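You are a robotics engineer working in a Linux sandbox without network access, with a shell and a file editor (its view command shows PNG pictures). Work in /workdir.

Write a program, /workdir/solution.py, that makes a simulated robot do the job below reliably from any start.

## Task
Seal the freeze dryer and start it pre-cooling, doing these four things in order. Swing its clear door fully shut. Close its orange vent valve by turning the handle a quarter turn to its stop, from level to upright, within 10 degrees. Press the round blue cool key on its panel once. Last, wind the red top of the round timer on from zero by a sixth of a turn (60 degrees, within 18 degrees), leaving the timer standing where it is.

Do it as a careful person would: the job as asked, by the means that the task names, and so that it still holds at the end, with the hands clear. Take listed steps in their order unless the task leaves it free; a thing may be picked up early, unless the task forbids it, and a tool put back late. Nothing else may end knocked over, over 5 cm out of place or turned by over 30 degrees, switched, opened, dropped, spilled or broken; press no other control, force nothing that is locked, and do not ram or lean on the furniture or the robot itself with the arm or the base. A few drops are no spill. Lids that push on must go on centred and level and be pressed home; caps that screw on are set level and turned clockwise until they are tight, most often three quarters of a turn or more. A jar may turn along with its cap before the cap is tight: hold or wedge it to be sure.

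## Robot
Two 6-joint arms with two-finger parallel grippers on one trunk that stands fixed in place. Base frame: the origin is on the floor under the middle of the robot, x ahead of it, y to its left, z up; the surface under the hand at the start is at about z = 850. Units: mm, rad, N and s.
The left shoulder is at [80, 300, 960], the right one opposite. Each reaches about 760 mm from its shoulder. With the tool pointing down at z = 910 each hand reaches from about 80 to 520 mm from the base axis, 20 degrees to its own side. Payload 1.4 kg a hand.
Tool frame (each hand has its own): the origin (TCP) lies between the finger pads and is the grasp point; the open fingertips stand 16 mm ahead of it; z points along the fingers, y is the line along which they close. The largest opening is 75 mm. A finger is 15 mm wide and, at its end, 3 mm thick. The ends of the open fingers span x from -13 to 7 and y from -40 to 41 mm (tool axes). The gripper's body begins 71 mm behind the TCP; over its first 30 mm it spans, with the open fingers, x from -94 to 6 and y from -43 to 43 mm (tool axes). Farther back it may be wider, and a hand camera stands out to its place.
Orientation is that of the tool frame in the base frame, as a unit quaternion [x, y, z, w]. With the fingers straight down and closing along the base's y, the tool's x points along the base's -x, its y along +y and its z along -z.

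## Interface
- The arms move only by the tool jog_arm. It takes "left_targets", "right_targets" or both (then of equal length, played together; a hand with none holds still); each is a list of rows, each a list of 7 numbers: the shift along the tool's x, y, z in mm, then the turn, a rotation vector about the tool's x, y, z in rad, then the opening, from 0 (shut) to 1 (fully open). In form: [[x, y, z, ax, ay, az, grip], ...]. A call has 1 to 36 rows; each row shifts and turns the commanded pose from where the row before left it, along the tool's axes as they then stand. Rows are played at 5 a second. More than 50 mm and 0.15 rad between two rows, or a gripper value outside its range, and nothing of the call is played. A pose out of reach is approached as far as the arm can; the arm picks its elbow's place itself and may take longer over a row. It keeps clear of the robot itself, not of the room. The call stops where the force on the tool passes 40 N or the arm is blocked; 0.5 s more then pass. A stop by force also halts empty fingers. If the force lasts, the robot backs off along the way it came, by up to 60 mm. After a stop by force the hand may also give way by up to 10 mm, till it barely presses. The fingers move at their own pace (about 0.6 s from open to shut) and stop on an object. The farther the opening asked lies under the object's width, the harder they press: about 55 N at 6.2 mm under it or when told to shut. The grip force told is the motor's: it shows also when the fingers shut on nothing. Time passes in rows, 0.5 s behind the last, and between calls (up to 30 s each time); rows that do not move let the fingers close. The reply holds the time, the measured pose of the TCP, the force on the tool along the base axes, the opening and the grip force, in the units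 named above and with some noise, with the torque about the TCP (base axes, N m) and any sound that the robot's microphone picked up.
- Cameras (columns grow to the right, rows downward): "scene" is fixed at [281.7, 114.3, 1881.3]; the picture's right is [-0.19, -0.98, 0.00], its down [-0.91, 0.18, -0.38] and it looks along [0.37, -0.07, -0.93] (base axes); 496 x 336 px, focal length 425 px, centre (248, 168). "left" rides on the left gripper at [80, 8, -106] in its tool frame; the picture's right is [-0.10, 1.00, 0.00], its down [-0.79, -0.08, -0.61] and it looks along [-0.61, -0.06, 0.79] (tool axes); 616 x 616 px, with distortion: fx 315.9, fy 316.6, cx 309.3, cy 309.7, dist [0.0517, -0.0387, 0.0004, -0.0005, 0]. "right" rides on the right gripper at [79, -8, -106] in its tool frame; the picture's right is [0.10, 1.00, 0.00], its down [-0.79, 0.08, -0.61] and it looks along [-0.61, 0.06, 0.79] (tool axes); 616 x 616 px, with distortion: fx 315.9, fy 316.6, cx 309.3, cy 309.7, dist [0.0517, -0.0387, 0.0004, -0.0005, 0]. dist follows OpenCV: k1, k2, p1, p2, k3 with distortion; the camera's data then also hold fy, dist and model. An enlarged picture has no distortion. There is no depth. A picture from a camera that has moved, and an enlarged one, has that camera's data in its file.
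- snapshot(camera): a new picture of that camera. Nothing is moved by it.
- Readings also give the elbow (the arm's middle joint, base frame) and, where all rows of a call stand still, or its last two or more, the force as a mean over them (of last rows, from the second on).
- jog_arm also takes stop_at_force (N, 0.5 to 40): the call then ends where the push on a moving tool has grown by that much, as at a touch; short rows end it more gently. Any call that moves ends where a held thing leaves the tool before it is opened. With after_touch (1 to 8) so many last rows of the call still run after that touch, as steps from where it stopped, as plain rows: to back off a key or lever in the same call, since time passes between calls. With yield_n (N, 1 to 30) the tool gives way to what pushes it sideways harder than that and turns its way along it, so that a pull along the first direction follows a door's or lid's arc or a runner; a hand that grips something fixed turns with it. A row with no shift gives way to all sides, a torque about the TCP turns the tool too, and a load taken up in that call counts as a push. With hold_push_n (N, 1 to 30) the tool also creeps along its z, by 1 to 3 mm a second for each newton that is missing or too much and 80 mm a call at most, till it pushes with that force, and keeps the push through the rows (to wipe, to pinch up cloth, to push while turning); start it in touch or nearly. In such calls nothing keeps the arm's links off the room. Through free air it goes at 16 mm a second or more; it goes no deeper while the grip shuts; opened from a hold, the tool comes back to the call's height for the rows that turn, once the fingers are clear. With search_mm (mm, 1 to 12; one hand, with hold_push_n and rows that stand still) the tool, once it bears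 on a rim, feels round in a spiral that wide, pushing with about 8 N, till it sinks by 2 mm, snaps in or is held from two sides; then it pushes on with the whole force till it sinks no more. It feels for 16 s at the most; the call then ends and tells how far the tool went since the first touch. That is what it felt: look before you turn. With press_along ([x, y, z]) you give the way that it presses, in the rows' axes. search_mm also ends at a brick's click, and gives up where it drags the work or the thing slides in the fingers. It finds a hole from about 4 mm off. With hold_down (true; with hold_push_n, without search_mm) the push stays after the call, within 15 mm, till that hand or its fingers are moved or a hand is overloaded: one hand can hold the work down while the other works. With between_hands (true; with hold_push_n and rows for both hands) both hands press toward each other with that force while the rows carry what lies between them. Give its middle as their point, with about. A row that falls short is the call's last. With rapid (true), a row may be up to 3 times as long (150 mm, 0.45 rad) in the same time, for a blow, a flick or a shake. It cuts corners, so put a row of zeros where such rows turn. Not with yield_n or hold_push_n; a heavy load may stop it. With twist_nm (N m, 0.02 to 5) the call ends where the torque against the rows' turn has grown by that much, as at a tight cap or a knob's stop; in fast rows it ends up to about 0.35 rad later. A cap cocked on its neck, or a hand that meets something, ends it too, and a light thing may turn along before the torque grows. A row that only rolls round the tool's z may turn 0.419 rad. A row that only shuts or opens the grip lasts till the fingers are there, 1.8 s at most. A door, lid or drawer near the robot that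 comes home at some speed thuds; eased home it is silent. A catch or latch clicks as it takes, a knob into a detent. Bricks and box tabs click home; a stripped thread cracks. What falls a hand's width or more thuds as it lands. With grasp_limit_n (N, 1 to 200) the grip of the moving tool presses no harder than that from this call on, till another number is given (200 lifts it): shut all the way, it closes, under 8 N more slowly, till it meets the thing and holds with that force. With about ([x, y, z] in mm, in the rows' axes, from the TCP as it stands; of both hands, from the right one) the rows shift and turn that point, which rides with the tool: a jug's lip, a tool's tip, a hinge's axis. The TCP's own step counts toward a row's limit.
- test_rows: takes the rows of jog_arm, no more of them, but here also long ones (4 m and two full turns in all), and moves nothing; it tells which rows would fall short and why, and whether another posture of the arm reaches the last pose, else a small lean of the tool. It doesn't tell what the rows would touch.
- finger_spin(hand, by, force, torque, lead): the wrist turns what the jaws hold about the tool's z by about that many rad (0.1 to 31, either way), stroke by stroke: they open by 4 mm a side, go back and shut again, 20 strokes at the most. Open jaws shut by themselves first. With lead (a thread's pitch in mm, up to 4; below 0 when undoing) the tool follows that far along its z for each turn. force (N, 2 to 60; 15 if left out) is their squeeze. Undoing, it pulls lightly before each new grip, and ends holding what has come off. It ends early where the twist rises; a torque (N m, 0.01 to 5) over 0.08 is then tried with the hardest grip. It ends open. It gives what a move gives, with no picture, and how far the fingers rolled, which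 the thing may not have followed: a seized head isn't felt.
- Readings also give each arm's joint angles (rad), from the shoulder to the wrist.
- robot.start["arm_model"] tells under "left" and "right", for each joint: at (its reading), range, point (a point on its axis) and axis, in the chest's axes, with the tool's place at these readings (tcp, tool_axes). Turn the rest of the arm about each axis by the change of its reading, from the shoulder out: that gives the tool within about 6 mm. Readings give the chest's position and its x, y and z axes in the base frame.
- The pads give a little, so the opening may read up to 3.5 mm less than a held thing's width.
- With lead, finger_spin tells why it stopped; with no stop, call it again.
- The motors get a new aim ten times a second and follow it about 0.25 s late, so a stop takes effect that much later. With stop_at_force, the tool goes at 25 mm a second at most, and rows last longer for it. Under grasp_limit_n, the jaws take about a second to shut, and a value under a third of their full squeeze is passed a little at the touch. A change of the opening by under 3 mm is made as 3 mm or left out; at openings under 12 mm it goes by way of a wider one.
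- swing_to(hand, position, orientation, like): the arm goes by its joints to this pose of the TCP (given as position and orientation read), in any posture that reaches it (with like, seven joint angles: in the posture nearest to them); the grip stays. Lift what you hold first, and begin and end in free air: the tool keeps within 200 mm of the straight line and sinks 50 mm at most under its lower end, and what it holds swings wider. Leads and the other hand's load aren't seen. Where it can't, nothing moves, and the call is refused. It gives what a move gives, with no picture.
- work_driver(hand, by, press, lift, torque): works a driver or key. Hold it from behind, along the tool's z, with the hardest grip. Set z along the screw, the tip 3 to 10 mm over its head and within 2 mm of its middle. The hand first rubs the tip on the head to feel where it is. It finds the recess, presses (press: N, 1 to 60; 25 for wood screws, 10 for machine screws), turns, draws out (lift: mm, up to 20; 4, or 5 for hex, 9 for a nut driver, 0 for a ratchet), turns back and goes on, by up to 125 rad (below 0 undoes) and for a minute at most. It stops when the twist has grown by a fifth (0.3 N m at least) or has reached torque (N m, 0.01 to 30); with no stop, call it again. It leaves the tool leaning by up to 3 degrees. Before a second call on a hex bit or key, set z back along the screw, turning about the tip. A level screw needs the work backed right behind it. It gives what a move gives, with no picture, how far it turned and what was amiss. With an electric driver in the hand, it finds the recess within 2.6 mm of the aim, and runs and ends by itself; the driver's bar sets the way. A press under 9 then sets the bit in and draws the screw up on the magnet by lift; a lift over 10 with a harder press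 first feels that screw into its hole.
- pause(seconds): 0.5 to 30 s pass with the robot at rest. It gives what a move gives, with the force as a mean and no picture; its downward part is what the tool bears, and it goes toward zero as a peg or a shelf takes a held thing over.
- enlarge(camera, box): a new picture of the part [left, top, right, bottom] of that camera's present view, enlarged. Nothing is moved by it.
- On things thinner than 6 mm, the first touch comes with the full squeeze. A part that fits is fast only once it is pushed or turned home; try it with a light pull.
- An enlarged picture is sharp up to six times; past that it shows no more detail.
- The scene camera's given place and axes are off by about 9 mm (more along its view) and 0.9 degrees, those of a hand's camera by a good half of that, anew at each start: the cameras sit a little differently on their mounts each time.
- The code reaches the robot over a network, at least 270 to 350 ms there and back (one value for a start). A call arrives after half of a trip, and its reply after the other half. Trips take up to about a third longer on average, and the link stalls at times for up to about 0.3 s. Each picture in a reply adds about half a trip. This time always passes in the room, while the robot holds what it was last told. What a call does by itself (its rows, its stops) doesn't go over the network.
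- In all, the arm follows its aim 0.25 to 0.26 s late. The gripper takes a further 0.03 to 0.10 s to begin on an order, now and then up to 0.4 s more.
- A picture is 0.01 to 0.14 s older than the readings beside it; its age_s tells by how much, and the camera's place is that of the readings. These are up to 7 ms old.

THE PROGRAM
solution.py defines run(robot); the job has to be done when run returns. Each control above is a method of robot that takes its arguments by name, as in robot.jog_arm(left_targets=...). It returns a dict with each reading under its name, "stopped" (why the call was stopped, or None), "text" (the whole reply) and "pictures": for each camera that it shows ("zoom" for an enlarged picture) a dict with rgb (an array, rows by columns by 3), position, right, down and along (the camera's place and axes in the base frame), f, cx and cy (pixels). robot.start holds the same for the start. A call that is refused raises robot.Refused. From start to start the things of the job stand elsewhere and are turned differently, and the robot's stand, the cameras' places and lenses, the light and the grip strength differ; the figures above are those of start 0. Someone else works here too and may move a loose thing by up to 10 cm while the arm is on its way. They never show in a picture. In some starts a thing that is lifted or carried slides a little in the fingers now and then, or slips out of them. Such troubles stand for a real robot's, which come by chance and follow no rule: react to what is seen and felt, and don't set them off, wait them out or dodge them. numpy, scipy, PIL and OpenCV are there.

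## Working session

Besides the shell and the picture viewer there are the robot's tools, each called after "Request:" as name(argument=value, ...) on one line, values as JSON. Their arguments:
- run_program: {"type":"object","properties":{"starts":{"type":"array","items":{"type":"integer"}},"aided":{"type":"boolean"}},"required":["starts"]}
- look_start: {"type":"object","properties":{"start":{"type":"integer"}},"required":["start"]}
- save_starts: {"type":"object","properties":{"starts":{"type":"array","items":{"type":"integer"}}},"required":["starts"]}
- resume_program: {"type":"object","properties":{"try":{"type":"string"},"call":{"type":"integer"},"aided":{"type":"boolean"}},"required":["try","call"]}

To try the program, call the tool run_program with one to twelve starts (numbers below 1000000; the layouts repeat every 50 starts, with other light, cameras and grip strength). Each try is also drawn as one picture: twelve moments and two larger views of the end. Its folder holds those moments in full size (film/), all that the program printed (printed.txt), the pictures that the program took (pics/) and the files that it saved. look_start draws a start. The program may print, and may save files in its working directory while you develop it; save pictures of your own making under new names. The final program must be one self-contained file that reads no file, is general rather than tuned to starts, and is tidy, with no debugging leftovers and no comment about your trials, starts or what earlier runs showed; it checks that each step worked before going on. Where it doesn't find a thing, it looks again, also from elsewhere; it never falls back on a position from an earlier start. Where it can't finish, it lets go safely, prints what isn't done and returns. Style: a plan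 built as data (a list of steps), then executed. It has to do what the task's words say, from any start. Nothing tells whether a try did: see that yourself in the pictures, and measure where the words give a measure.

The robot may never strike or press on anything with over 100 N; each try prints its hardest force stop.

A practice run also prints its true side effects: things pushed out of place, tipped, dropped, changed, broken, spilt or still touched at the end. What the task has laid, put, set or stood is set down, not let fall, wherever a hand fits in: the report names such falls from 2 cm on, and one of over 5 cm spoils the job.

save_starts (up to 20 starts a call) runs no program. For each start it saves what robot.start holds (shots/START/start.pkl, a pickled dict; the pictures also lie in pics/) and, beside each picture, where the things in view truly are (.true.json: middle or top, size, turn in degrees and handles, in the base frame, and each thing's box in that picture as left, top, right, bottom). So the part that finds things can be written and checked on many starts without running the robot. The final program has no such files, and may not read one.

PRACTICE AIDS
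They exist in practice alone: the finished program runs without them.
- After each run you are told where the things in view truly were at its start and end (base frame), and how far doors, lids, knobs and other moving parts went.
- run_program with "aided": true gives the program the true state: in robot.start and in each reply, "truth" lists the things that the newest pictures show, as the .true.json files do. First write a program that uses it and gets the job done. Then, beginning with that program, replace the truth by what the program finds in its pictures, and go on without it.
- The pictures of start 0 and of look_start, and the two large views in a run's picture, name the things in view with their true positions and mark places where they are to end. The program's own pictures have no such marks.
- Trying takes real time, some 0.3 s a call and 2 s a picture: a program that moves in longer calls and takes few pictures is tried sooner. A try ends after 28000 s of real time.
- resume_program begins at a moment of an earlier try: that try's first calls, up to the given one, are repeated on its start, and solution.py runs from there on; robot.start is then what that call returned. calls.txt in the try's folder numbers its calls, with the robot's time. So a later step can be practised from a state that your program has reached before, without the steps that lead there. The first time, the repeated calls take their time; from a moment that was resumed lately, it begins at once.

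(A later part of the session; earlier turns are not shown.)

```bash
cd /workdir && ls && wc -l src/*.py && cat mk.sh && cat src/a_geometry.py
```

```text
an1.py
an2.py
an3.py
an4.py
an5.py
an6.py
ba.pkl
ba.py
ba2.pkl
ba2.py
ba3.pkl
ba3.py
ba4.py
ba5.py
ba6.py
cam0.py
dev.py
e1.py
e2.py
e3.py
e4.py
e5.py
e6.py
e7.py
e8.py
e9.py
fit0.py
h0.py
h1.py
keytest.py
keytest_factorial.py
kt.py
kt2.py
lib0.py
mk.sh
mont.py
pics
probe.py
probe2.py
q1.py
q10.py
q11.py
q12.py
q13.py
q14.py
q15.py
q16.py
q17.py
q18.py
q19.py
q2.py
q20.py
q21.py
q22.py
q23.py
q24.py
q25.py
q26.py
q27.py
q28.py
q3.py
q4.py
q5.py
q6.py
q7.py
q8.py
q9.py
r1.py
r10.py
r11.py
r12.py
r13.py
r2.py
r3.py
r4.py
r5.py
r6.py
r7.py
r8.py
r9.py
runs
shots
sight.pkl
solution.py
src
start0
tab.py
trace.py
tv.pkl
v
zz.py
  203 src/a_geometry.py
   72 src/b_camera.py
   72 src/c_hand_shape.py
  180 src/d_dryer.py
   95 src/d_timer.py
   60 src/e_room.py
  326 src/f_arm.py
  136 src/g_planning.py
  334 src/h_job.py
 1478 total
#!/bin/bash
cd /workdir; if [ "$1" = final ]; then cat src/[a-y]_*.py > solution.py; else cat src/[a-y]_*.py trace.py > solution.py; fi
"""Seal the freeze dryer, start it pre-cooling and wind the timer.

Each arm is first calibrated against the dryer's panel with its own camera. All
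planning is then done in true places, and turned into motor poses at the end.
Lengths are in mm; angles are in degrees unless a name says otherwise.
"""
from collections import namedtuple
from itertools import product

import cv2
import numpy as np
from scipy.ndimage import map_coordinates
from scipy.optimize import least_squares
from scipy.spatial.transform import Rotation

X, Y, Z = np.eye(3)

STANDOFF = 75.0         # from where a hand closes in on a thing
VALVE_STANDOFF = 45.0
TIGHT = 3.0             # less clearance than this means a touch
VALVE_SQUEEZE = 14      # N
VALVE_OVERTURN = 6      # how far the hand turns on past upright, to take up the play
VALVE_TOLERANCE = 5
NUDGE = 22.0            # how far the timer is slid if it stands in the valve's way
TIMER_SQUEEZE = 28      # N
WIND_PRESS = 10.0       # N downward, which keeps the timer's foot from turning along
WIND_AIM = 62.0         # a sixth of a turn, and a little for what runs down meanwhile
WIND_TOLERANCE = 7
FOOT_SLIP = 3.0         # by how much the timer's foot turns along in a stroke, where that cannot be seen
REACH_TIME = 50.0       # s that a winding stroke takes, with the reach for it
RUN_DOWN = 0.1          # degrees a second: the timer makes one turn an hour


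class Unfinished(Exception):
    """A step cannot be carried out."""


# ---------------------------------------------------------------- geometry

def unit(v):
    return v / np.linalg.norm(v, axis=-1, keepdims=True)


def spin(axis, rad):
    """Rotation matrix about a unit axis, or a stack of them for an array of angles."""
    k = np.array([[0, -axis[2], axis[1]], [axis[2], 0, -axis[0]], [-axis[1], axis[0], 0]])
    rad = np.asarray(rad, float)[..., None, None]
    return np.eye(3) + np.sin(rad) * k + (1 - np.cos(rad)) * (k @ k)


def turn(axis, degrees):
    return spin(axis, np.radians(degrees))


def exp_rot(vector):
    return Rotation.from_rotvec(vector).as_matrix()


def log_rot(matrix):
    return Rotation.from_matrix(matrix).as_rotvec()


def frame(rotation=np.eye(3), position=(0, 0, 0)):
    """Homogeneous pose, or a stack of them."""
    shape = np.broadcast_shapes(np.shape(rotation)[:-2], np.shape(position)[:-1])
    pose = np.zeros(shape + (4, 4))
    pose[..., :3, :3], pose[..., :3, 3], pose[..., 3, 3] = rotation, position, 1
    return pose


def inverse(pose):
    return np.linalg.inv(pose)


def transposed(matrix):
    return np.swapaxes(matrix, -1, -2)


def place(pose, points):
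    """Points of a frame, in the frame that the pose is given in."""
    return np.asarray(points, float) @ pose[:3, :3].T + pose[:3, 3]


def shifted(pose, offset):
    return frame(position=offset) @ pose


def backed(pose, distance):
    """The pose drawn back along its own z."""
    return pose @ frame(position=-np.asarray(distance, float)[..., None] * Z)


def attitude(yaw, pitch, roll=0):
    """Tool axes: heading to the left, dip under level, and roll from camera-below."""
    return turn(Z, yaw) @ turn(Y, np.add(pitch, 90)) @ turn(Z, roll)


def angle_about(axis, a, b):
    """Angle in rad about an axis that takes direction a to direction b."""
    return np.arctan2(np.cross(a, b) @ axis, (a * b).sum(-1) - (a @ axis) * (b @ axis))


def wrapped(degrees, period=360):
    return (degrees + period / 2) % period - period / 2


def ring(radius, height, angles=range(0, 360, 5)):
    """Points on a level circle about the z axis."""
    return turn(Z, angles) @ (radius, 0, height)


def box_corners(low, high):
    return np.array(list(product(*zip(low, high))), float)


def between(a, b, step_mm, step_rad):
    """Poses along the straight way from a to b, without a."""
    shift, rotation = b[:3, 3] - a[:3, 3], log_rot(a[:3, :3].T @ b[:3, :3])
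    count = int(max(1, np.ceil(np.linalg.norm(shift) / step_mm), np.ceil(np.linalg.norm(rotation) / step_rad)))
    share = np.arange(1, count + 1)[:, None] / count
    return frame(a[:3, :3] @ exp_rot(share * rotation), a[:3, 3] + share * shift)


def eased(rows):
    """Shares of a way after each row, for a way of so many rows at full speed that starts and ends softly."""
    ramp = int(np.clip(2 + rows / 2, 2, 8))
    ticks = np.arange(int(np.ceil(rows)) + ramp) + 0.5
    speed = np.sin(np.pi / 2 * np.minimum(np.minimum(ticks, ticks[::-1]) / ramp, 1)) ** 2
    return np.cumsum(speed) / speed.sum()


class Kinematics:
    """One arm: a swivel, three parallel pitch joints, a wrist yaw and a roll."""

    JOINTS = [0, 1, 3, 4, 5, 6]

    def __init__(self, start, side):
        model = start["arm_model"][side]
        chest = frame(np.transpose(start["chest axes"]), start["chest position"])
        self.at = np.array(model["at"])[self.JOINTS]
        self.low, self.high = np.array(model["range"])[self.JOINTS].T
        self.points = place(chest, model["point"])[self.JOINTS]
        self.axes = unit(np.array(model["axis"])[self.JOINTS]) @ chest[:3, :3].T
        self.tool = chest @ frame(exp_rot(log_rot(np.transpose(model["tool_axes"]))), model["tcp"])
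        along = (self.points[4] - self.points[5]) @ self.axes[5]
        self.wrist = self.points[5] + along * self.axes[5]

    def links(self, q):
        """The motion of each link from the model's own posture."""
        motion, links = np.eye(4), []
        for j, (point, axis) in enumerate(zip(self.points, self.axes)):
            rotation = spin(axis, q[..., j] - self.at[j])
            motion = motion @ frame(rotation, point - rotation @ point)
            links.append(motion)
        return links

    def forward(self, q):
        return self.links(q)[-1] @ self.tool

    def jacobian(self, q, point=(0, 0, 0)):
        """How a point of the tool moves, in m / rad, and how the tool turns: a column for each joint."""
        links = np.stack(self.links(q), -3)
        axes, pivots = ((links[..., :3, :3] @ vectors[..., None])[..., 0] for vectors in (self.axes, self.points))
        tool = links[..., -1:, :, :] @ self.tool
        arms = (tool[..., :3, :3] @ np.asarray(point, float)[..., None, :, None])[..., 0] + tool[..., :3, 3]
        return transposed(np.concatenate([np.cross(axes, arms - pivots - links[..., :3, 3]) / 1000, axes], -1))

    def true_joints(self, q, offsets):
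        """The joints' true angles at these readings.

        Each joint is off by its own amount. The shift that this would give the tool in the starting posture is
        taken out again, but to first order only: near full stretch the tool falls short by the rest.
        """
        shift = np.r_[(self.tool - self.forward(self.at + offsets))[:3, 3] / 1000, 0, 0, 0]
        jacobian = self.jacobian(q + offsets)
        return q + offsets + transposed(jacobian) @ inverse(jacobian @ transposed(jacobian) + 1e-4 * np.eye(6)) @ shift

    def solve(self, pose):
        """Joint angles, elbow up, for a pose or a stack of poses; NaN out of reach."""
        base, shoulder, elbow, pitch = self.points[:4]
        up, normal, _, _, yaw_axis, roll_axis = self.axes
        motion = pose @ inverse(self.tool)
        wrist = motion[..., :3, :3] @ self.wrist + motion[..., :3, 3]
        swivel = angle_about(up, self.wrist - base, wrist - base)
        undo = spin(up, -swivel)
        rest = undo @ motion[..., :3, :3]
        wrist = base + np.einsum("...ij,...j->...i", undo, wrist - base)
        pointing = rest @ roll_axis
        sense = np.sign(normal @ np.cross(yaw_axis, roll_axis))
        yaw = sense * (np.arcsin(np.clip(pointing @ normal, -1, 1)) - np.arcsin(roll_axis @ normal))
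        dip = angle_about(normal, spin(yaw_axis, yaw) @ roll_axis, pointing)
        unrolled = spin(normal, dip) @ spin(yaw_axis, yaw)
        roll = angle_about(roll_axis, yaw_axis, transposed(unrolled) @ rest @ yaw_axis)
        span = wrist - spin(normal, dip) @ (self.wrist - pitch) - shoulder
        upper, fore = elbow - shoulder, pitch - elbow
        with np.errstate(invalid="ignore"):
            bend = np.arccos(((span ** 2).sum(-1) - upper @ upper - fore @ fore)
                             / (2 * np.linalg.norm(upper) * np.linalg.norm(fore)))
        bend = bend - angle_about(normal, upper, fore)
        lift = angle_about(normal, upper + spin(normal, bend) @ fore, span)
        q = self.at + np.stack([swivel, lift, bend, dip - lift - bend, yaw, roll], -1)
        middle = (self.low + self.high) / 2
        return middle + wrapped(q - middle, 2 * np.pi)
```

```bash
cd /workdir && cat src/f_arm.py
```

```text
# ---------------------------------------------------------------- an arm

LAGS = np.array([[4, 17, 6.5, 9, 6, 6.5],                       # rad by which friction holds a joint off its aim
                 [-4, -11, -7, -6.5, -5, -6]]) / 1000           # when it moves backward, and forward
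LAG_TRAVEL = np.array([12, 3, 6, 12, 12, 15]) / 1000            # rad of travel over which that lag builds up
STIFFNESS = np.array([80, 80, 80, 20, 10, 10.0])                # N m / rad
ROW_RAD = np.array([0.05, 0.045, 0.06, 0.08, 0.08, 0.11])       # a joint's greatest step in a row
ROW_MM = 26.0
MOST_ROWS = 36
MOST_LEAD = 78.0        # how far the tool's aim may lie beyond it before the arm counts as blocked
LEAST_BEND = 0.42       # rad: a straighter elbow swings and sticks
FULL_STRETCH = 0.36     # rad: the straightest elbow that the arm allows
ELBOW = np.eye(6)[2]
RECOIL = np.array([0.09, 0.2, 0.28, 0.32])                      # rad by which the elbow bends back, row by row
OFFSET_SPREAD = np.array([0.6, 0.8, 1.0, 4, 2.5, 3])            # how far a joint may be off its reading


class Arm:
    """One arm, moved by true poses of its tool in the dryer's frame."""

    def __init__(self, robot, side, room):
        self.robot, self.side, self.room = robot, side, room
        self.kinematics = Kinematics(robot.start, side)
        self.partner = None         # the other arm
        self.reply = robot.start
        self.aim = self.read_pose()
        self.adrift = False         # whether a stop or a full stretch has left the commanded pose unsure
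        self.grip = min(1.0, self.gap / FULL_GAP)
        self.lags = LAGS.copy()
        picture = Picture(robot.start["pictures"][side])
        self.read_mount = inverse(self.kinematics.tool) @ picture.read
        self.found_mount = true_mount(picture, self.read_mount)
        self.offsets = np.zeros(6)
        self.dryer = frame(position=(TABLE_HEIGHT - TABLE) * Z)     # its pose in the base frame, once seen
        self.sightings = []

    # readings

    @property
    def gap(self):
        return self.reply[self.side + "_finger_gap"]

    @property
    def force(self):
        """The force on the tool, along the dryer's axes."""
        return np.array(self.reply[self.side + "_ft_force"]) @ self.dryer[:3, :3]

    @property
    def heard_click(self):
        return any("heard" in line and "click" in line for line in self.reply["text"].splitlines())

    def read_pose(self):
        rotation = Rotation.from_quat(self.reply[self.side + "_orientation"]).as_matrix()
        return frame(rotation, self.reply[self.side + "_position"])

    def motor_joints(self, read_pose):
        q = self.kinematics.solve(read_pose)
        return q if np.isfinite(q).all() else np.array(self.reply[self.side + "_joint angles"])[Kinematics.JOINTS]

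    @property
    def joints(self):
        return self.motor_joints(self.read_pose())

    @property
    def pose(self):
        return self.pose_at(self.joints)

    def miss(self, pose):
        return np.linalg.norm(self.pose[:3, 3] - pose[:3, 3])

    # calibration

    @property
    def mount(self):
        return self.read_mount if self.found_mount is None else self.found_mount

    @property
    def shoulder(self):
        return place(inverse(self.dryer), self.kinematics.points[0])

    def heading(self, point):
        """The direction from the shoulder to a point."""
        return np.degrees(angle_about(Z, X, point - self.shoulder))

    def true_joints(self, q):
        return self.kinematics.true_joints(q, self.offsets)

    def pose_at(self, q):
        return inverse(self.dryer) @ self.kinematics.forward(self.true_joints(q))

    def gearing(self, q):
        """The true joints at these motor angles, and how they follow the elbow's motor."""
        true, further = self.true_joints(np.stack([q, q + 0.001 * ELBOW]))
        return true, (further - true) / 0.001

    def bend(self, q):
        """The elbow's bend as far as it is of use: the true elbow may be straighter than its motor, or cease to follow."""
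        true, gearing = self.gearing(q)
        return np.min([q[..., 2], true[..., 2] + 0.04, LEAST_BEND + 0.8 * q[..., 2] * (gearing[..., 2] - 0.3)], 0)

    def joints_for(self, pose, least_bend=LEAST_BEND):
        """Motor angles for a true pose or a stack of them; NaN where the arm cannot stand well."""
        result = self.kinematics.solve(self.dryer @ pose)
        reached = np.isfinite(result).all(-1)
        wanted = result[reached]
        q = wanted - self.offsets + np.maximum(0.7 - wanted[:, 2:3], 0) * ELBOW
        for _ in range(8):
            true, gearing = self.gearing(q)
            miss = wanted - true
            if not (np.abs(miss) > 1e-4).any():
                break
            q = q + miss + (ELBOW - gearing) * miss[:, 2:3] / np.maximum(gearing[:, 2:3], 0.2)
        within = (q > self.kinematics.low + 0.04) & (q < self.kinematics.high - 0.04) & (np.abs(miss) < 0.002)
        result[...] = np.nan
        result[reached] = np.where((within.all(1) & (self.bend(q) > least_bend))[:, None], q, np.nan)
        return result

    def checked(self, q):
        if not np.isfinite(q).all():
            raise Unfinished(f"a pose is out of the {self.side} arm's reach")
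        return np.array(q)

    def snapshot(self):
        """A view taken at rest, placed by the calibration as it stands."""
        self.reply = self.robot.pause(seconds=1.0)
        picture = Picture(self.robot.snapshot(camera=self.side)["pictures"][self.side])
        if self.found_mount is None and self.gap > FULL_GAP - 1:
            self.found_mount = true_mount(picture, self.read_mount)
        camera = self.pose_at(self.motor_joints(picture.read @ inverse(self.read_mount))) @ self.mount
        return View(picture, camera, hand_mask(picture, self.mount, self.gap))

    def look(self):
        """A view placed by the dryer's face, on which the arm is calibrated too; None if the face does not show."""
        picture, camera, hidden = self.snapshot()
        face = face_outline(door_open=min(self.room.door_angles, default=90) > 20)
        sighting = sight_dryer(picture, hidden, face, camera, bool(self.sightings))
        if sighting is None:
            return None
        self.sightings.append((self.motor_joints(picture.read @ inverse(self.read_mount)), sighting))
        self.calibrate()
        return View(picture, sighting.camera, hidden)

    def calibrate(self):
        """Fit the joints' offsets and the dryer's place to all sightings, trusting the newest most."""
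        joints = np.array([q for q, _ in self.sightings])
        cameras = np.array([sighting.camera for _, sighting in self.sightings])
        weights = np.array([sighting.weight for _, sighting in self.sightings])
        weights[:-1] *= 0.6

        def dryer(x):
            return frame(turn(Z, x[9]), x[6:9])

        def misfit(x):
            tools = self.kinematics.forward(self.kinematics.true_joints(joints, np.radians(x[:6])))
            misses = pose_gap(inverse(dryer(x)) @ tools @ self.mount, cameras)
            return np.r_[np.einsum("nij,nj->ni", weights, misses).ravel(),
                         x[:6] / OFFSET_SPREAD, (x[8] + TABLE - TABLE_HEIGHT) / 3]

        seen = self.dryer @ self.pose_at(joints[-1]) @ self.mount @ inverse(cameras[-1])
        begin = np.r_[np.degrees(self.offsets), seen[:3, 3], np.degrees(np.arctan2(seen[1, 0], seen[0, 0]))]
        x = least_squares(misfit, least_squares(misfit, begin).x, loss="soft_l1", f_scale=2).x
        self.offsets, self.dryer = np.radians(x[:6]), dryer(x)

    # clearance

    def clearance(self, q, gap, ignore=()):
        """Least distance from hand and forearm to the room, for each set of motor angles; -inf for NaN."""
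        usable = np.isfinite(q).all(-1)
        result = np.full(usable.shape, -np.inf)
        links = [inverse(self.dryer) @ link for link in self.kinematics.links(self.true_joints(q[usable]))]
        elbow, pitch, yaw = self.kinematics.points[2:5]
        parts = [(links[5] @ self.kinematics.tool, hand_balls(gap)),
                 (links[3], np.array([[*(yaw + 20 * unit(yaw - self.kinematics.wrist)), 44], [*pitch, 40]])),
                 (links[2], np.c_[np.linspace(elbow, pitch, 6), np.full(6, 50)])]
        least = [(self.room.distance(np.einsum("nij,kj->nki", pose[:, :3, :3], balls[:, :3]) + pose[:, None, :3, 3],
                                     ignore) - balls[:, 3]).min(-1) for pose, balls in parts]
        result[usable] = np.min(least, 0)
        return result

    # motion

    def play(self, poses, **options):
        """Send motor poses as the rows of one call."""
        poses = np.concatenate([[self.aim], poses])
        rows = [[*map(float, step[:3, 3]), *map(float, log_rot(step[:3, :3])), float(self.grip)]
                for step in inverse(poses[:-1]) @ poses[1:]]
        self.reply = self.robot.jog_arm(**{self.side + "_targets": rows}, **options)
        self.aim = poses[-1]
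        self.adrift |= not (self.kinematics.solve(poses)[:, 2] > LEAST_BEND).all()
        if self.reply["stopped"] or "out of reach" in self.reply["text"]:
            self.aim, self.adrift = self.read_pose(), True
        if self.reply["stopped"]:
            self.partner.adrift = True
            raise Unfinished(f"the {self.side} arm was stopped: {self.reply['stopped']}")

    def anchor(self):
        """In free air: command the arm to where it stands, if its commanded pose is unsure."""
        if self.adrift:
            pose = self.read_pose()
            self.reply = self.robot.swing_to(hand=self.side, position=pose[:3, 3].tolist(),
                                             orientation=Rotation.from_matrix(pose[:3, :3]).as_quat().tolist(),
                                             like=list(self.reply[self.side + "_joint angles"]))
            self.aim, self.adrift = pose, False

    def play_led(self, path):
        """Go through motor angles, one set a row, by aims that keep ahead of the joints' friction; returns the last aim."""
        here, aims = self.joints, []
        lag = np.clip(here - self.motor_joints(self.aim), -0.04, 0.04)
        for q in path:
            full = self.lags[(q > here).astype(int), np.arange(6)]
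            lag = full + (lag - full) * np.exp(-np.abs(q - here) / LAG_TRAVEL)
            aims.append(q - lag)
            here = q
        self.play(self.kinematics.forward(np.array(aims)))
        return aims[-1]

    def follow(self, path, pace=1.0, touching=False):
        """Go through motor angles with soft starts and ends; True if a click was heard."""
        path = np.vstack([self.joints, self.checked(path)])
        places = self.kinematics.forward(path)[:, :3, 3]
        rows = np.maximum((np.abs(np.diff(path, axis=0)) / ROW_RAD).max(1),
                          np.linalg.norm(np.diff(places, axis=0), axis=1) / ROW_MM) / pace
        clock = np.r_[0, np.cumsum(rows + 1e-6)]
        cuts = np.linspace(0, clock[-1], int(np.ceil(clock[-1] / (MOST_ROWS - 9))) + 1)
        clicked = False
        for begin, end in zip(cuts, cuts[1:]):
            times = begin + (end - begin) * eased(end - begin)
            q = np.transpose([np.interp(times, clock, column) for column in path.T])
            aim = self.play_led(q)
            clicked |= self.heard_click
        if not touching and not self.adrift:
            way = (path[-1] > path[-2]).astype(int), np.arange(6)
            built_up = np.abs(q[-1] - aim - self.lags[way]) < 0.001
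            self.lags[way] += 0.5 * built_up * np.clip(self.joints - q[-1], -0.006, 0.006)
        return clicked

    def glide(self, pose, pace=1.0, touching=False):
        """Go straight to a pose."""
        way = self.joints_for(between(self.pose, pose, 8, 0.06), FULL_STRETCH)
        return self.follow(np.vstack([way[:-1][np.isfinite(way[:-1]).all(1)], way[-1]]), pace, touching)

    def settle(self, pose, tolerance):
        """Go slowly to a nearby pose and creep on until within the tolerance; returns the distance left."""
        self.glide(pose, 0.4)
        for _ in range(4):
            if not tolerance < self.miss(pose) < 12:
                break
            self.glide(pose, 0.4, touching=True)
        return self.miss(pose)

    def bear(self, q, forces):
        """Go through motor angles, one set a row, while the soft joints press on what is held with these forces."""
        q = self.checked(q)
        levers = self.kinematics.jacobian(self.true_joints(q))[:, :3]
        self.play(self.kinematics.forward(q + np.einsum("nij,ni->nj", levers, forces @ self.dryer[:3, :3].T) / STIFFNESS))

    def compliance(self, q, point=(0, 0, 0)):
        """How a point of the tool gives way to a force, in mm / N."""
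        true, gearing = self.gearing(q)
        levers = self.kinematics.jacobian(true, point)[..., :3, :]
        return 1000 * levers @ (np.eye(6) + (gearing - ELBOW)[..., None] * ELBOW) / STIFFNESS @ transposed(levers)

    def stiffness(self, pose, point):
        """By how many N / mm the tool's push along x grows, in this pose, on a point that holds it fast."""
        compliance = self.compliance(self.joints_for(pose, 0), (inverse(pose) @ np.r_[point, 1])[..., :3])
        return inverse(compliance)[..., 0, 0]

    def poke(self, pose, point):
        """Press a key that the tool touches in this pose: briskly in, as far as to its click, and briskly out again."""
        stiffness = self.checked(self.stiffness(pose, point))
        firm, depths = 2.3 + 17 / stiffness, np.arange(-12, 20, 0.1)
        inward = self.joints_for(shifted(pose, np.outer(depths, X)), FULL_STRETCH)
        inward = self.checked(inward[:max(1, np.isfinite(inward).all(1).sum())])
        strokes = [[-11, -9.5, *np.arange(firm, -8, -4.5)[::-1], firm]]
        strokes += [[firm + more * (1.5 + 5 / stiffness)] * 2 for more in (1, 2, 3)]
        try:
            for stroke in strokes:
                self.play_led(inward[np.searchsorted(depths[:len(inward) - 1], stroke)])
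                if self.heard_click or self.force[0] < -30:
                    break
        finally:
            outward = self.joints_for(shifted(self.pose, np.outer(np.arange(2, 80, 0.1), -X)), 0)
            self.play_led(outward[np.searchsorted(outward[:-1, 2], outward[0, 2] + RECOIL)])

    def set_gap(self, gap, squeeze=200):
        self.grip = float(np.clip(gap / FULL_GAP, 0, 1))
        if abs(gap - self.gap) > 1:
            self.play([self.aim], grasp_limit_n=squeeze)

    def back_off(self, distance):
        """Draw the tool back along its axis, or as nearly so as the arm reaches."""
        for drift in (0, 0.3, 0.6, 1):
            goal = shifted(backed(self.pose, distance), drift * distance * ring(-1, 0, self.heading(self.pose[:3, 3])))
            if np.isfinite(self.joints_for(goal)).all():
                break
        self.glide(goal, 0.5)
        self.anchor()

    def travel(self, pose, margin=20.0):
        """Go to a pose through free air, by a higher way if the direct one passes too near something."""
        self.anchor()
        start, goal = self.joints, self.checked(self.joints_for(pose))

        def detours(q):
            poses = [shifted(self.pose_at(q), (-back, 0, up))
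                     for back, up in ((20, 50), (70, 30), (0, 100), (70, 100), (150, 80), (60, 170))]
            return [[]] + [[via] for via in self.joints_for(np.array(poses)) if np.isfinite(via).all()]

        ends = self.clearance(np.array([start, goal]), self.gap)
        best = None
        for first, last in sorted(product(detours(start), detours(goal)), key=lambda pair: sum(map(len, pair))):
            stops = [start, *first, *last, goal]
            way = np.vstack([np.linspace(a, b, int(np.abs(b - a).max() / 0.03) + 2) for a, b in zip(stops, stops[1:])])
            places = self.pose_at(way)[:, :3, 3]
            wanted = np.minimum(margin, np.min([end + 0.2 * np.linalg.norm(places - at, axis=1) - 2
                                                for end, at in zip(ends, places[[0, -1]])], 0))
            spare = (self.clearance(way, self.gap) - wanted).min()
            if best is None or spare > best[0]:
                best = spare, way
            if spare >= 0:
                break
        if best[0] < -margin / 2:
            raise Unfinished(f"there is no free way for the {self.side} arm")
        self.follow(best[1][1:])
```

```bash
cd /workdir && cat src/g_planning.py
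```

```text
# ---------------------------------------------------------------- choosing how to do each step

def door_touch(angle):
    """The pose in which the shut fingertips touch the outside of the door."""
    return door_frame(angle) @ backed(frame(attitude(np.divide(angle, 2), 5), (-DOOR_HALF[0], -165, 20)), TIP_AHEAD)


class ValveHold(namedtuple("ValveHold", "yaw pitch roll along")):
    """A hold on the valve's bar, in its middle or some way along its rising half.

    The roll on the level bar is 0 or -180 for a hold on its ends, and 90 or -90 for one on its faces.
    """

    @property
    def width(self):
        return 2 * BAR_HALF[1 if self.roll % 180 == 0 else 2]

    @property
    def gap(self):
        return self.width + 17

    def askew(self, angle):
        """The angle between the fingers' pads and the sides of the bar that they hold."""
        return np.degrees(np.abs(np.arcsin(turn(X, self.roll + np.asarray(angle)) @ Y @ attitude(self.yaw, self.pitch) @ Z)))

    def pose(self, angle):
        """The tool's pose with the bar at an angle: the fingers square to it, both tips well over its front edge."""
        upright = attitude(self.yaw, self.pitch)
        sideways = turn(X, self.roll + np.asarray(angle)) @ Z @ upright
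        roll = np.degrees(np.arctan2(sideways[..., 1], sideways[..., 0]))
        rotation = upright @ turn(Z, wrapped(roll - self.roll - angle, 180) + self.roll + angle)
        past_axis = (4 + self.width / 2 * np.abs(rotation[..., 0, 1])) / upright[0, 2]
        point = VALVE + turn(X, angle) @ (-6, self.along, 0)
        return backed(frame(rotation, point), TIP_AHEAD - past_axis) @ frame(position=2 * X)


Stroke = namedtuple("Stroke", "clearance hold end")


def valve_stroke(arm, angle, failed=()):
    """The first of the strokes that bring the bar upright at the least risk; None if the valve is out of reach."""
    marks = np.linspace(angle, 90 + VALVE_OVERTURN, max(2, round((90 - angle) / 15) + 1))
    grips = (-180, 0), (-90, 0), (-90, 13), (0, 0), (90, 0)
    holds = [ValveHold(yaw, pitch, *grip) for yaw, pitch, grip in product(range(-20, 47, 6), range(4, 33, 2), grips)]
    ways = arm.joints_for(np.array([backed(hold.pose(marks), np.array([[0], [20], [VALVE_STANDOFF]])) for hold in holds]))
    rooms, risks = [], []
    for hold, q, slack in zip(holds, ways, np.nan_to_num(arm.bend(ways[:, 0]) - LEAST_BEND)):
        rooms.append(arm.clearance(q, hold.gap, ("valve", "cabinet")).min(0))
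        off_cabinet = arm.clearance(q[0], hold.gap, ("valve", "timer"))
        risks.append(1 + 30 * np.exp(-rooms[-1] / 4.5) + 5 * np.exp(-off_cabinet / 3) + 3 * np.exp(-slack / 0.12)
                     + (np.hypot(hold.yaw, hold.pitch) / 40) ** 2 + (hold.askew(marks) / 22) ** 4 + hold.along / 20
                     + 5 * sum(np.linalg.norm(np.subtract(hold, other)) < 10 for other in failed))
    rooms, risks = np.array(rooms), np.array(risks)
    if arm.room.timer is not None:
        rooms = np.minimum(rooms, timer_distance(bar_corners(marks), arm.room.timer).min(1) + TIGHT)
    plans = {len(marks) - 1: (0, Stroke(np.inf, None, None))}       # the risk and the best way on from each mark
    for first in reversed(range(len(marks) - 1)):
        options = []
        for last in range(first + 1, len(marks)):
            best = np.argmin(risks[:, first:last + 1].max(1))
            clearance = min(rooms[best, first:last + 1].min(), plans[last][1].clearance)
            options.append((risks[best, first:last + 1].max() + plans[last][0], Stroke(clearance, holds[best], marks[last])))
        plans[first] = min(options, key=lambda option: option[0])
    risk, stroke = plans[0]
    return stroke if np.isfinite(risk) else None


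def timer_nudge(arm, angle):
    """A small shift of the timer that leaves room to turn the valve, and to wind the timer afterwards."""
    timer, options = arm.room.timer, []
    for offset in ring(NUDGE, 0, range(90, 271, 45)):
        arm.room.timer = timer + offset
        plans = valve_stroke(arm, angle), winding_stroke([arm], arm.room.timer, WIND_AIM)
        valve, winding = (plan.clearance if plan else 0 for plan in plans)
        options.append((min(valve, 12) + min(winding, 25) / 5, tuple(offset)))
    arm.room.timer = timer
    return np.array(max(options)[1])


KeyTouch = namedtuple("KeyTouch", "arm gap pose")


def key_touch(arms):
    """The squarest way to touch the cool key with reach to spare: by the shut tips or, for more reach, by one open tip."""
    yaw, pitch, roll, aside = np.array(list(product(range(-45, 46, 3), range(-27, 0, 3), (0, -90, 90), (4, 8)))).T
    rotations, depths, options = attitude(yaw, pitch, roll), np.r_[-4:9:0.5, 9:20:2], []
    for arm, gap in product(arms, (0, FULL_GAP)):
        corners = np.vstack(finger_section(TIP_AHEAD, gap)) @ transposed(rotations)
        foremost = corners[np.arange(len(corners)), np.argmax(corners[..., 0], 1)]
        poses = frame(rotations, KEY + np.outer(aside, unit(arm.shoulder * (0, 1, 1))) - foremost)
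        q = arm.joints_for(shifted(poses, depths[:, None, None] * X), FULL_STRETCH)
        reach = np.where(np.isfinite(q).all(-1), depths[:, None], -np.inf).max(0)
        stiffness = arm.stiffness(poses, KEY)
        merits = (3 * np.minimum(reach, 9) + 1.3 * reach - 8 * np.abs(np.log(stiffness / 3.5)) - np.hypot(yaw, pitch + 9) / 5
                  - aside - 4 * (gap > 0) - 2 * (roll != 0) + 3 * (arm.side == "right"))
        options += [(merit, KeyTouch(arm, gap, pose)) for merit, pose in zip(merits, poses) if np.isfinite(merit)]
    for _, touch in sorted(options, key=lambda option: -option[0]):
        q = touch.arm.joints_for(shifted(touch.pose, np.outer((4, 20, 40, STANDOFF), -X)), FULL_STRETCH)
        if touch.arm.clearance(q, touch.gap, ("cabinet",)).min() > 15:
            return touch
    raise Unfinished("the cool key is out of reach")


def timer_hold(timer, heading, pitch):
    """The pose in which the fingers hold the timer's top by its widest part, well above the foot."""
    corner = timer + ring(9 - pitch / 6, TIMER_SEAM + 6.5, heading)
    return frame(attitude(heading, pitch), corner) @ frame(position=(-FINGER_EDGE, 0, -TIP_AHEAD))


Winding = namedtuple("Winding", "clearance arm pitch heading sweep")


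def winding_stroke(arms, timer, angle):
    """The best first stroke for turning the timer's top clockwise by an angle; None if it is out of reach."""
    options = []
    pitches, counts = (80, 70, 60, 52, 45, 39, 34, 30, 27, 24), range(1, max(2, 1 + int(abs(angle) / 15)))
    for arm, pitch, aside, strokes in product(arms, pitches, range(-30, 31, 10), counts):
        headings = arm.heading(timer) + aside + np.linspace(0.5, -0.5, 3) * angle / strokes
        q = arm.joints_for(backed(timer_hold(timer, headings, pitch), np.array([[0], [30], [STANDOFF]])))
        if np.isfinite(q).all():
            clearance = arm.clearance(q, FULL_GAP, ("timer",)).min()
            merit = (min(clearance, 15) + min(clearance, 40) / 3 + 30 * min(arm.bend(q).min(), 0.8) + pitch / 10
                     - abs(aside) / 10 - 4 * strokes)
            options.append((merit, len(options), Winding(clearance, arm, pitch, headings[0], angle / strokes)))
    return max(options)[2] if options else None


def timer_lookout(arm, timer):
    """A pose well above the timer from which the hand's camera sees it, or None."""
    for back, pitch in product((130, 190), (60, 50, 40, 30)):
        pose = backed(frame(attitude(arm.heading(timer), pitch), timer + (TIMER_HEIGHT + 20) * Z), back)
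        if arm.clearance(arm.joints_for(pose[None], LEAST_BEND + 0.2), FULL_GAP)[0] > 30:
            return pose
    return None
```

```bash
cd /workdir && cat src/h_job.py
```

```text
# ---------------------------------------------------------------- the job

class Job:
    """The steps, their checks and what is known so far."""

    def __init__(self, robot):
        self.robot, self.room = robot, Room()
        self.arms = self.left, self.right = [Arm(robot, side, self.room) for side in ("left", "right")]
        self.left.partner, self.right.partner = self.right, self.left
        self.overhead_timer = None      # the timer's place as the scene camera last saw it, in the base frame
        self.door = self.valve = None
        self.door_latched = self.timer_measured = self.timer_nudged = False
        self.failed_holds = []
        self.pokes = 0
        self.wound_until = 0.0          # the time at which the timer will be back at zero

    @property
    def time(self):
        return max(arm.reply["time"] for arm in self.arms)

    @property
    def wound(self):
        return max(self.wound_until - self.time, 0) * RUN_DOWN

    @wound.setter
    def wound(self, angle):
        self.wound_until = self.time + angle / RUN_DOWN

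    # looking

    @staticmethod
    def lookout(arm, inward, height):
        """A pose close to the body, heading inward by an angle, with the camera facing ahead."""
        side = 1 if arm.side == "left" else -1
        return frame(attitude(-side * inward, 22), arm.shoulder * (1, 1, 0) + (350, -side * 70, height))

    def find_dryer(self, arm):
        if not arm.sightings and arm.pose[2, 3] < TABLE + 100:
            arm.glide(shifted(arm.pose, 70 * Z))
        for inward, height in ((32, 20), (15, 50), (50, 50), (0, 0), (32, 90)):
            arm.follow(arm.joints_for(self.lookout(arm, inward, height))[None])
            view = arm.look()
            if view:
                return view
        raise Unfinished("the dryer is nowhere to be seen")

    def parking(self, arm):
        return shifted(self.lookout(arm, 10, 20), (-30, 90 if arm.side == "left" else -90, 0))

    def park(self, arm):
        arm.set_gap(FULL_GAP)
        arm.travel(self.parking(arm))

    def read_panel(self, measure):
        """A measure of the dryer's face, taken by the right hand from one place after another until it succeeds."""
        self.right.set_gap(FULL_GAP)
        for position, yaw, pitch in (((-170, -110, -20), 15, 25), ((-200, -110, 25), 22, 20), ((-150, -140, -10), 30, 15)):
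            self.right.travel(frame(attitude(yaw, pitch), position))
            view = self.right.look()
            result = view and measure(view)
            if result is not None:
                return result
        raise Unfinished("the dryer's panel cannot be read")

    def glance_at_timer(self):
        """Keep track of the timer with the scene camera; True if it has been moved."""
        picture = Picture(self.robot.snapshot(camera="scene")["pictures"]["scene"])
        seen = spot_timer(View(picture, picture.read, np.zeros_like(picture.light)), TABLE_HEIGHT)
        if seen is None:
            return False
        rim = CAP_PROFILE[1][1]
        seen = picture.on_plane(picture.project([seen + rim * Z], picture.read), picture.read, 2, TABLE_HEIGHT + rim)[0]
        if self.overhead_timer is None:
            self.overhead_timer = seen
        if self.room.timer is None:
            self.room.timer = place(inverse(self.right.dryer), seen) * (1, 1, 0) + TABLE * Z
        shift = (seen - self.overhead_timer) @ self.right.dryer[:3, :3]
        if np.linalg.norm(shift) < 12:
            return False
        self.overhead_timer, self.room.timer, self.timer_measured = seen, self.room.timer + shift, False
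        return True

    def see_timer(self, arm):
        """The view from where the arm stands, if it shows the timer, whose place is then noted."""
        view = arm.snapshot()
        timer = spot_timer(view, TABLE)
        if timer is None and self.room.timer is not None:
            timer = fit_timer(view, self.room.timer)
        self.timer_measured = timer is not None
        if timer is None:
            return None
        if self.room.timer is not None and np.linalg.norm(timer - self.room.timer) > 8:
            self.overhead_timer = None
        self.room.timer = timer
        return view

    def find_timer(self, arms):
        """Measure the timer's place with a hand's camera, searching the table if it is not where it was thought."""
        self.glance_at_timer()
        if self.timer_measured:
            return
        places = [] if self.room.timer is None else [self.room.timer]
        places += [np.array([x, y, TABLE]) for x, y in product((-120, -300), (-60, -260, 140))]
        for where in places:
            arm = min(arms, key=lambda arm: np.linalg.norm(where - arm.shoulder))
            pose = timer_lookout(arm, where)
            if pose is not None:
                self.use(arm)
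                arm.travel(pose)
                if self.see_timer(arm):
                    return
        raise Unfinished("the timer is nowhere to be seen")

    def use(self, arm):
        """Open this hand and bring the other one out of its way."""
        if arm.partner.miss(self.parking(arm.partner)) > 150:
            self.park(arm.partner)
        arm.set_gap(FULL_GAP)

    # the steps

    def survey(self):
        views = [self.find_dryer(arm) for arm in self.arms]
        self.door = max(door_angle(views, least=10), 42)
        self.room.door_angles = [self.door - 15, self.door, self.door + 8]
        self.glance_at_timer()

    def surveyed(self):
        return self.door is not None

    def shut_door(self):
        arm, begin = self.left, self.door + 14
        self.use(arm)
        arm.travel(backed(door_touch(begin), 40))
        arm.set_gap(0)
        self.room.door_angles = list(np.linspace(0, self.door, 5))
        try:
            self.door_latched = arm.follow(arm.joints_for(door_touch(np.linspace(begin, 8, 12))), 0.45, touching=True)
            for angle in np.arange(6.0, -4, -2):
                if self.door_latched and angle < 2 or arm.force[0] < -30:
                    break
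                self.door_latched |= arm.glide(door_touch(angle), 0.3, touching=True)
        finally:
            arm.back_off(80)

    def door_is_shut(self):
        self.park(self.left)
        self.right.travel(frame(attitude(35, 22), (-260, -140, 0)))
        view = self.right.look()
        if view:
            self.door = door_angle([view])
        self.room.door_angles = [self.door]
        return self.door <= 3

    def turn_valve(self):
        arm = self.right
        self.use(arm)
        if self.valve is None:
            self.valve = self.read_panel(valve_angle)
        self.glance_at_timer()
        if self.room.timer is None or np.linalg.norm(self.room.timer - VALVE) < 380:
            self.find_timer([arm])
        stroke = valve_stroke(arm, self.valve, self.failed_holds)
        if stroke is None:
            raise Unfinished("the valve is out of reach")
        clearance, hold, end = stroke
        if clearance < TIGHT and self.room.timer is not None and not self.timer_nudged:
            return self.nudge_timer(timer_nudge(arm, self.valve))
        pose = hold.pose(self.valve)
        arm.set_gap(hold.gap)
        arm.travel(backed(pose, VALVE_STANDOFF))
        arm.look()
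        if self.glance_at_timer():
            raise Unfinished("the timer was moved")
        try:
            arm.settle(backed(pose, 22), 2.5)
            if arm.settle(pose, 2.5) > 8:
                raise Unfinished("the fingers did not get round the valve")
            arm.set_gap(0, VALVE_SQUEEZE)
            if not hold.width - 4 < arm.gap < hold.width + 16:
                raise Unfinished("the fingers missed the valve")
            arm.follow(arm.joints_for(hold.pose(np.linspace(self.valve, end, 12)), FULL_STRETCH), 0.5, touching=True)
        except Unfinished:
            self.failed_holds.append(hold)
            raise
        finally:
            self.valve = None
            arm.set_gap(hold.gap)
            arm.back_off(VALVE_STANDOFF)

    def valve_is_closed(self):
        self.valve = self.read_panel(valve_angle)
        return self.valve >= 90 - VALVE_TOLERANCE

    def press_key(self):
        """One firm press: the key switches over anew each time that it is touched."""
        if self.pokes and self.is_cooling():
            return
        arm, gap, pose = key_touch(self.arms)
        self.use(arm)
        arm.set_gap(gap)
        arm.travel(shifted(pose, -STANDOFF * X))
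        try:
            for distance in (35, 15, 12):
                arm.look()
                miss = arm.settle(shifted(pose, -distance * X), distance / 5)
            if miss > 6:
                raise Unfinished("the finger did not get to the key")
            self.pokes += 1
            arm.poke(shifted(pose, (self.pokes - 1) * X), KEY)
        finally:
            arm.back_off(STANDOFF - 12)

    def is_cooling(self):
        self.use(self.right)
        return self.read_panel(display_width) > 0.6

    def reach_for_timer(self, angle):
        """Bring a hand in front of the timer, set for turning its top by an angle."""
        winding = winding_stroke(self.arms, self.room.timer, angle)
        if winding is None or winding.clearance < 0:
            self.timer_measured = False
            raise Unfinished("the timer is out of reach")
        self.use(winding.arm)
        winding.arm.travel(backed(timer_hold(self.room.timer, winding.heading, winding.pitch), STANDOFF))
        return winding

    def nudge_timer(self, offset):
        _, arm, pitch, heading, _ = self.reach_for_timer(0)
        try:
            self.grasp_timer(arm, heading, pitch)
            self.timer_nudged = True
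            arm.settle(shifted(arm.pose, offset), 4)
            self.room.timer, self.overhead_timer, self.timer_measured = self.room.timer + offset, None, False
        finally:
            arm.set_gap(FULL_GAP)
            arm.back_off(STANDOFF)

    def wind_timer(self):
        self.find_timer(self.arms)
        wound_by_then = max(self.wound - REACH_TIME * RUN_DOWN, 0)
        _, arm, pitch, heading, sweep = self.reach_for_timer(WIND_AIM + FOOT_SLIP - wound_by_then)
        try:
            view = self.grasp_timer(arm, heading, pitch)
            scale, mark = scale_marks(view, self.room.timer), index_mark(view, self.room.timer)
            turned = self.turn_top(arm, heading, pitch, sweep)
            self.wound += turned - FOOT_SLIP
        finally:
            arm.set_gap(FULL_GAP)
            arm.back_off(40)
        view = self.see_timer(arm)
        if view:
            seen = top_turn(scale, scale_marks(view, self.room.timer), turned)
            mark_now = index_mark(view, self.room.timer)
            self.wound += 0 if seen is None else seen - turned
            self.wound += 0 if mark is None or mark_now is None else FOOT_SLIP - wrapped(mark - mark_now)
        arm.back_off(STANDOFF - 40)

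    def turn_top(self, arm, heading, pitch, sweep):
        """Press the held timer down and turn its top; returns how far the hand got."""
        timer, held = self.room.timer, arm.pose
        drift = held[:3, 3] - timer_hold(timer, heading, pitch)[:3, 3]
        q = arm.joints_for(shifted(timer_hold(timer, heading - sweep * eased(abs(sweep) / 3.5), pitch), drift))
        press = min(WIND_PRESS, MOST_LEAD / np.linalg.norm(arm.compliance(arm.checked(q)) @ Z, axis=1).max())
        ramp = -press * eased(5)[:, None] * Z
        try:
            arm.bear([arm.joints] * len(ramp), ramp)
            arm.bear(q, [ramp[-1]] * len(q))
            arm.bear([q[-1]] * len(ramp), ramp[-1] - 0.85 * ramp)
        except Unfinished as trouble:
            print(f"turning the timer's top: {trouble}")
        return np.degrees(angle_about(Z, arm.pose[:3, 1], held[:3, 1]))

    def grasp_timer(self, arm, heading, pitch):
        """Close in on the timer by sight and take it by its top; returns the last view before the fingers reach it."""
        for distance, allowance in ((STANDOFF, 40), (40, 12)):
            expected = self.room.timer
            arm.glide(backed(timer_hold(expected, heading, pitch), distance), 0.5)
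            view = self.see_timer(arm)
            if view is None or np.linalg.norm(self.room.timer - expected) > allowance:
                raise Unfinished("the timer was moved")
        if arm.settle(timer_hold(self.room.timer, heading, pitch), 1.5) > 5:
            raise Unfinished("the fingers did not get round the timer")
        arm.set_gap(0, TIMER_SQUEEZE)
        if abs(arm.gap - 2 * TIMER_RADIUS) > 4:
            raise Unfinished("the fingers missed the timer")
        return view

    def timer_is_wound(self):
        return abs(self.wound - WIND_AIM) <= WIND_TOLERANCE

    def stand_clear(self):
        for arm in self.arms:
            try:
                if arm.sightings:
                    self.park(arm)
            except (Unfinished, self.robot.Refused) as trouble:
                print(f"The {arm.side} arm stays where it is: {trouble}")


Step = namedtuple("Step", "name act check tries")

PLAN = [
    Step("find the dryer", Job.survey, Job.surveyed, 2),
    Step("shut the door", Job.shut_door, Job.door_is_shut, 3),
    Step("close the vent valve", Job.turn_valve, Job.valve_is_closed, 8),
    Step("press the cool key", Job.press_key, Job.is_cooling, 3),
    Step("wind the timer", Job.wind_timer, Job.timer_is_wound, 8),
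]


def carry_out(job, step):
    """Work at a step until its check holds; False if it never does."""
    for _ in range(step.tries):
        try:
            step.act(job)
            if step.check(job):
                return True
        except (Unfinished, job.robot.Refused) as trouble:
            print(f"{step.name}: {trouble}")
    return False


def run(robot):
    job = Job(robot)
    for index, step in enumerate(PLAN):
        if not carry_out(job, step):
            print("Not done:", ", ".join(step.name for step in PLAN[index:]))
            break
    else:
        print(f"All done; the timer is wound by {job.wound:.0f} degrees.")
    job.stand_clear()
```

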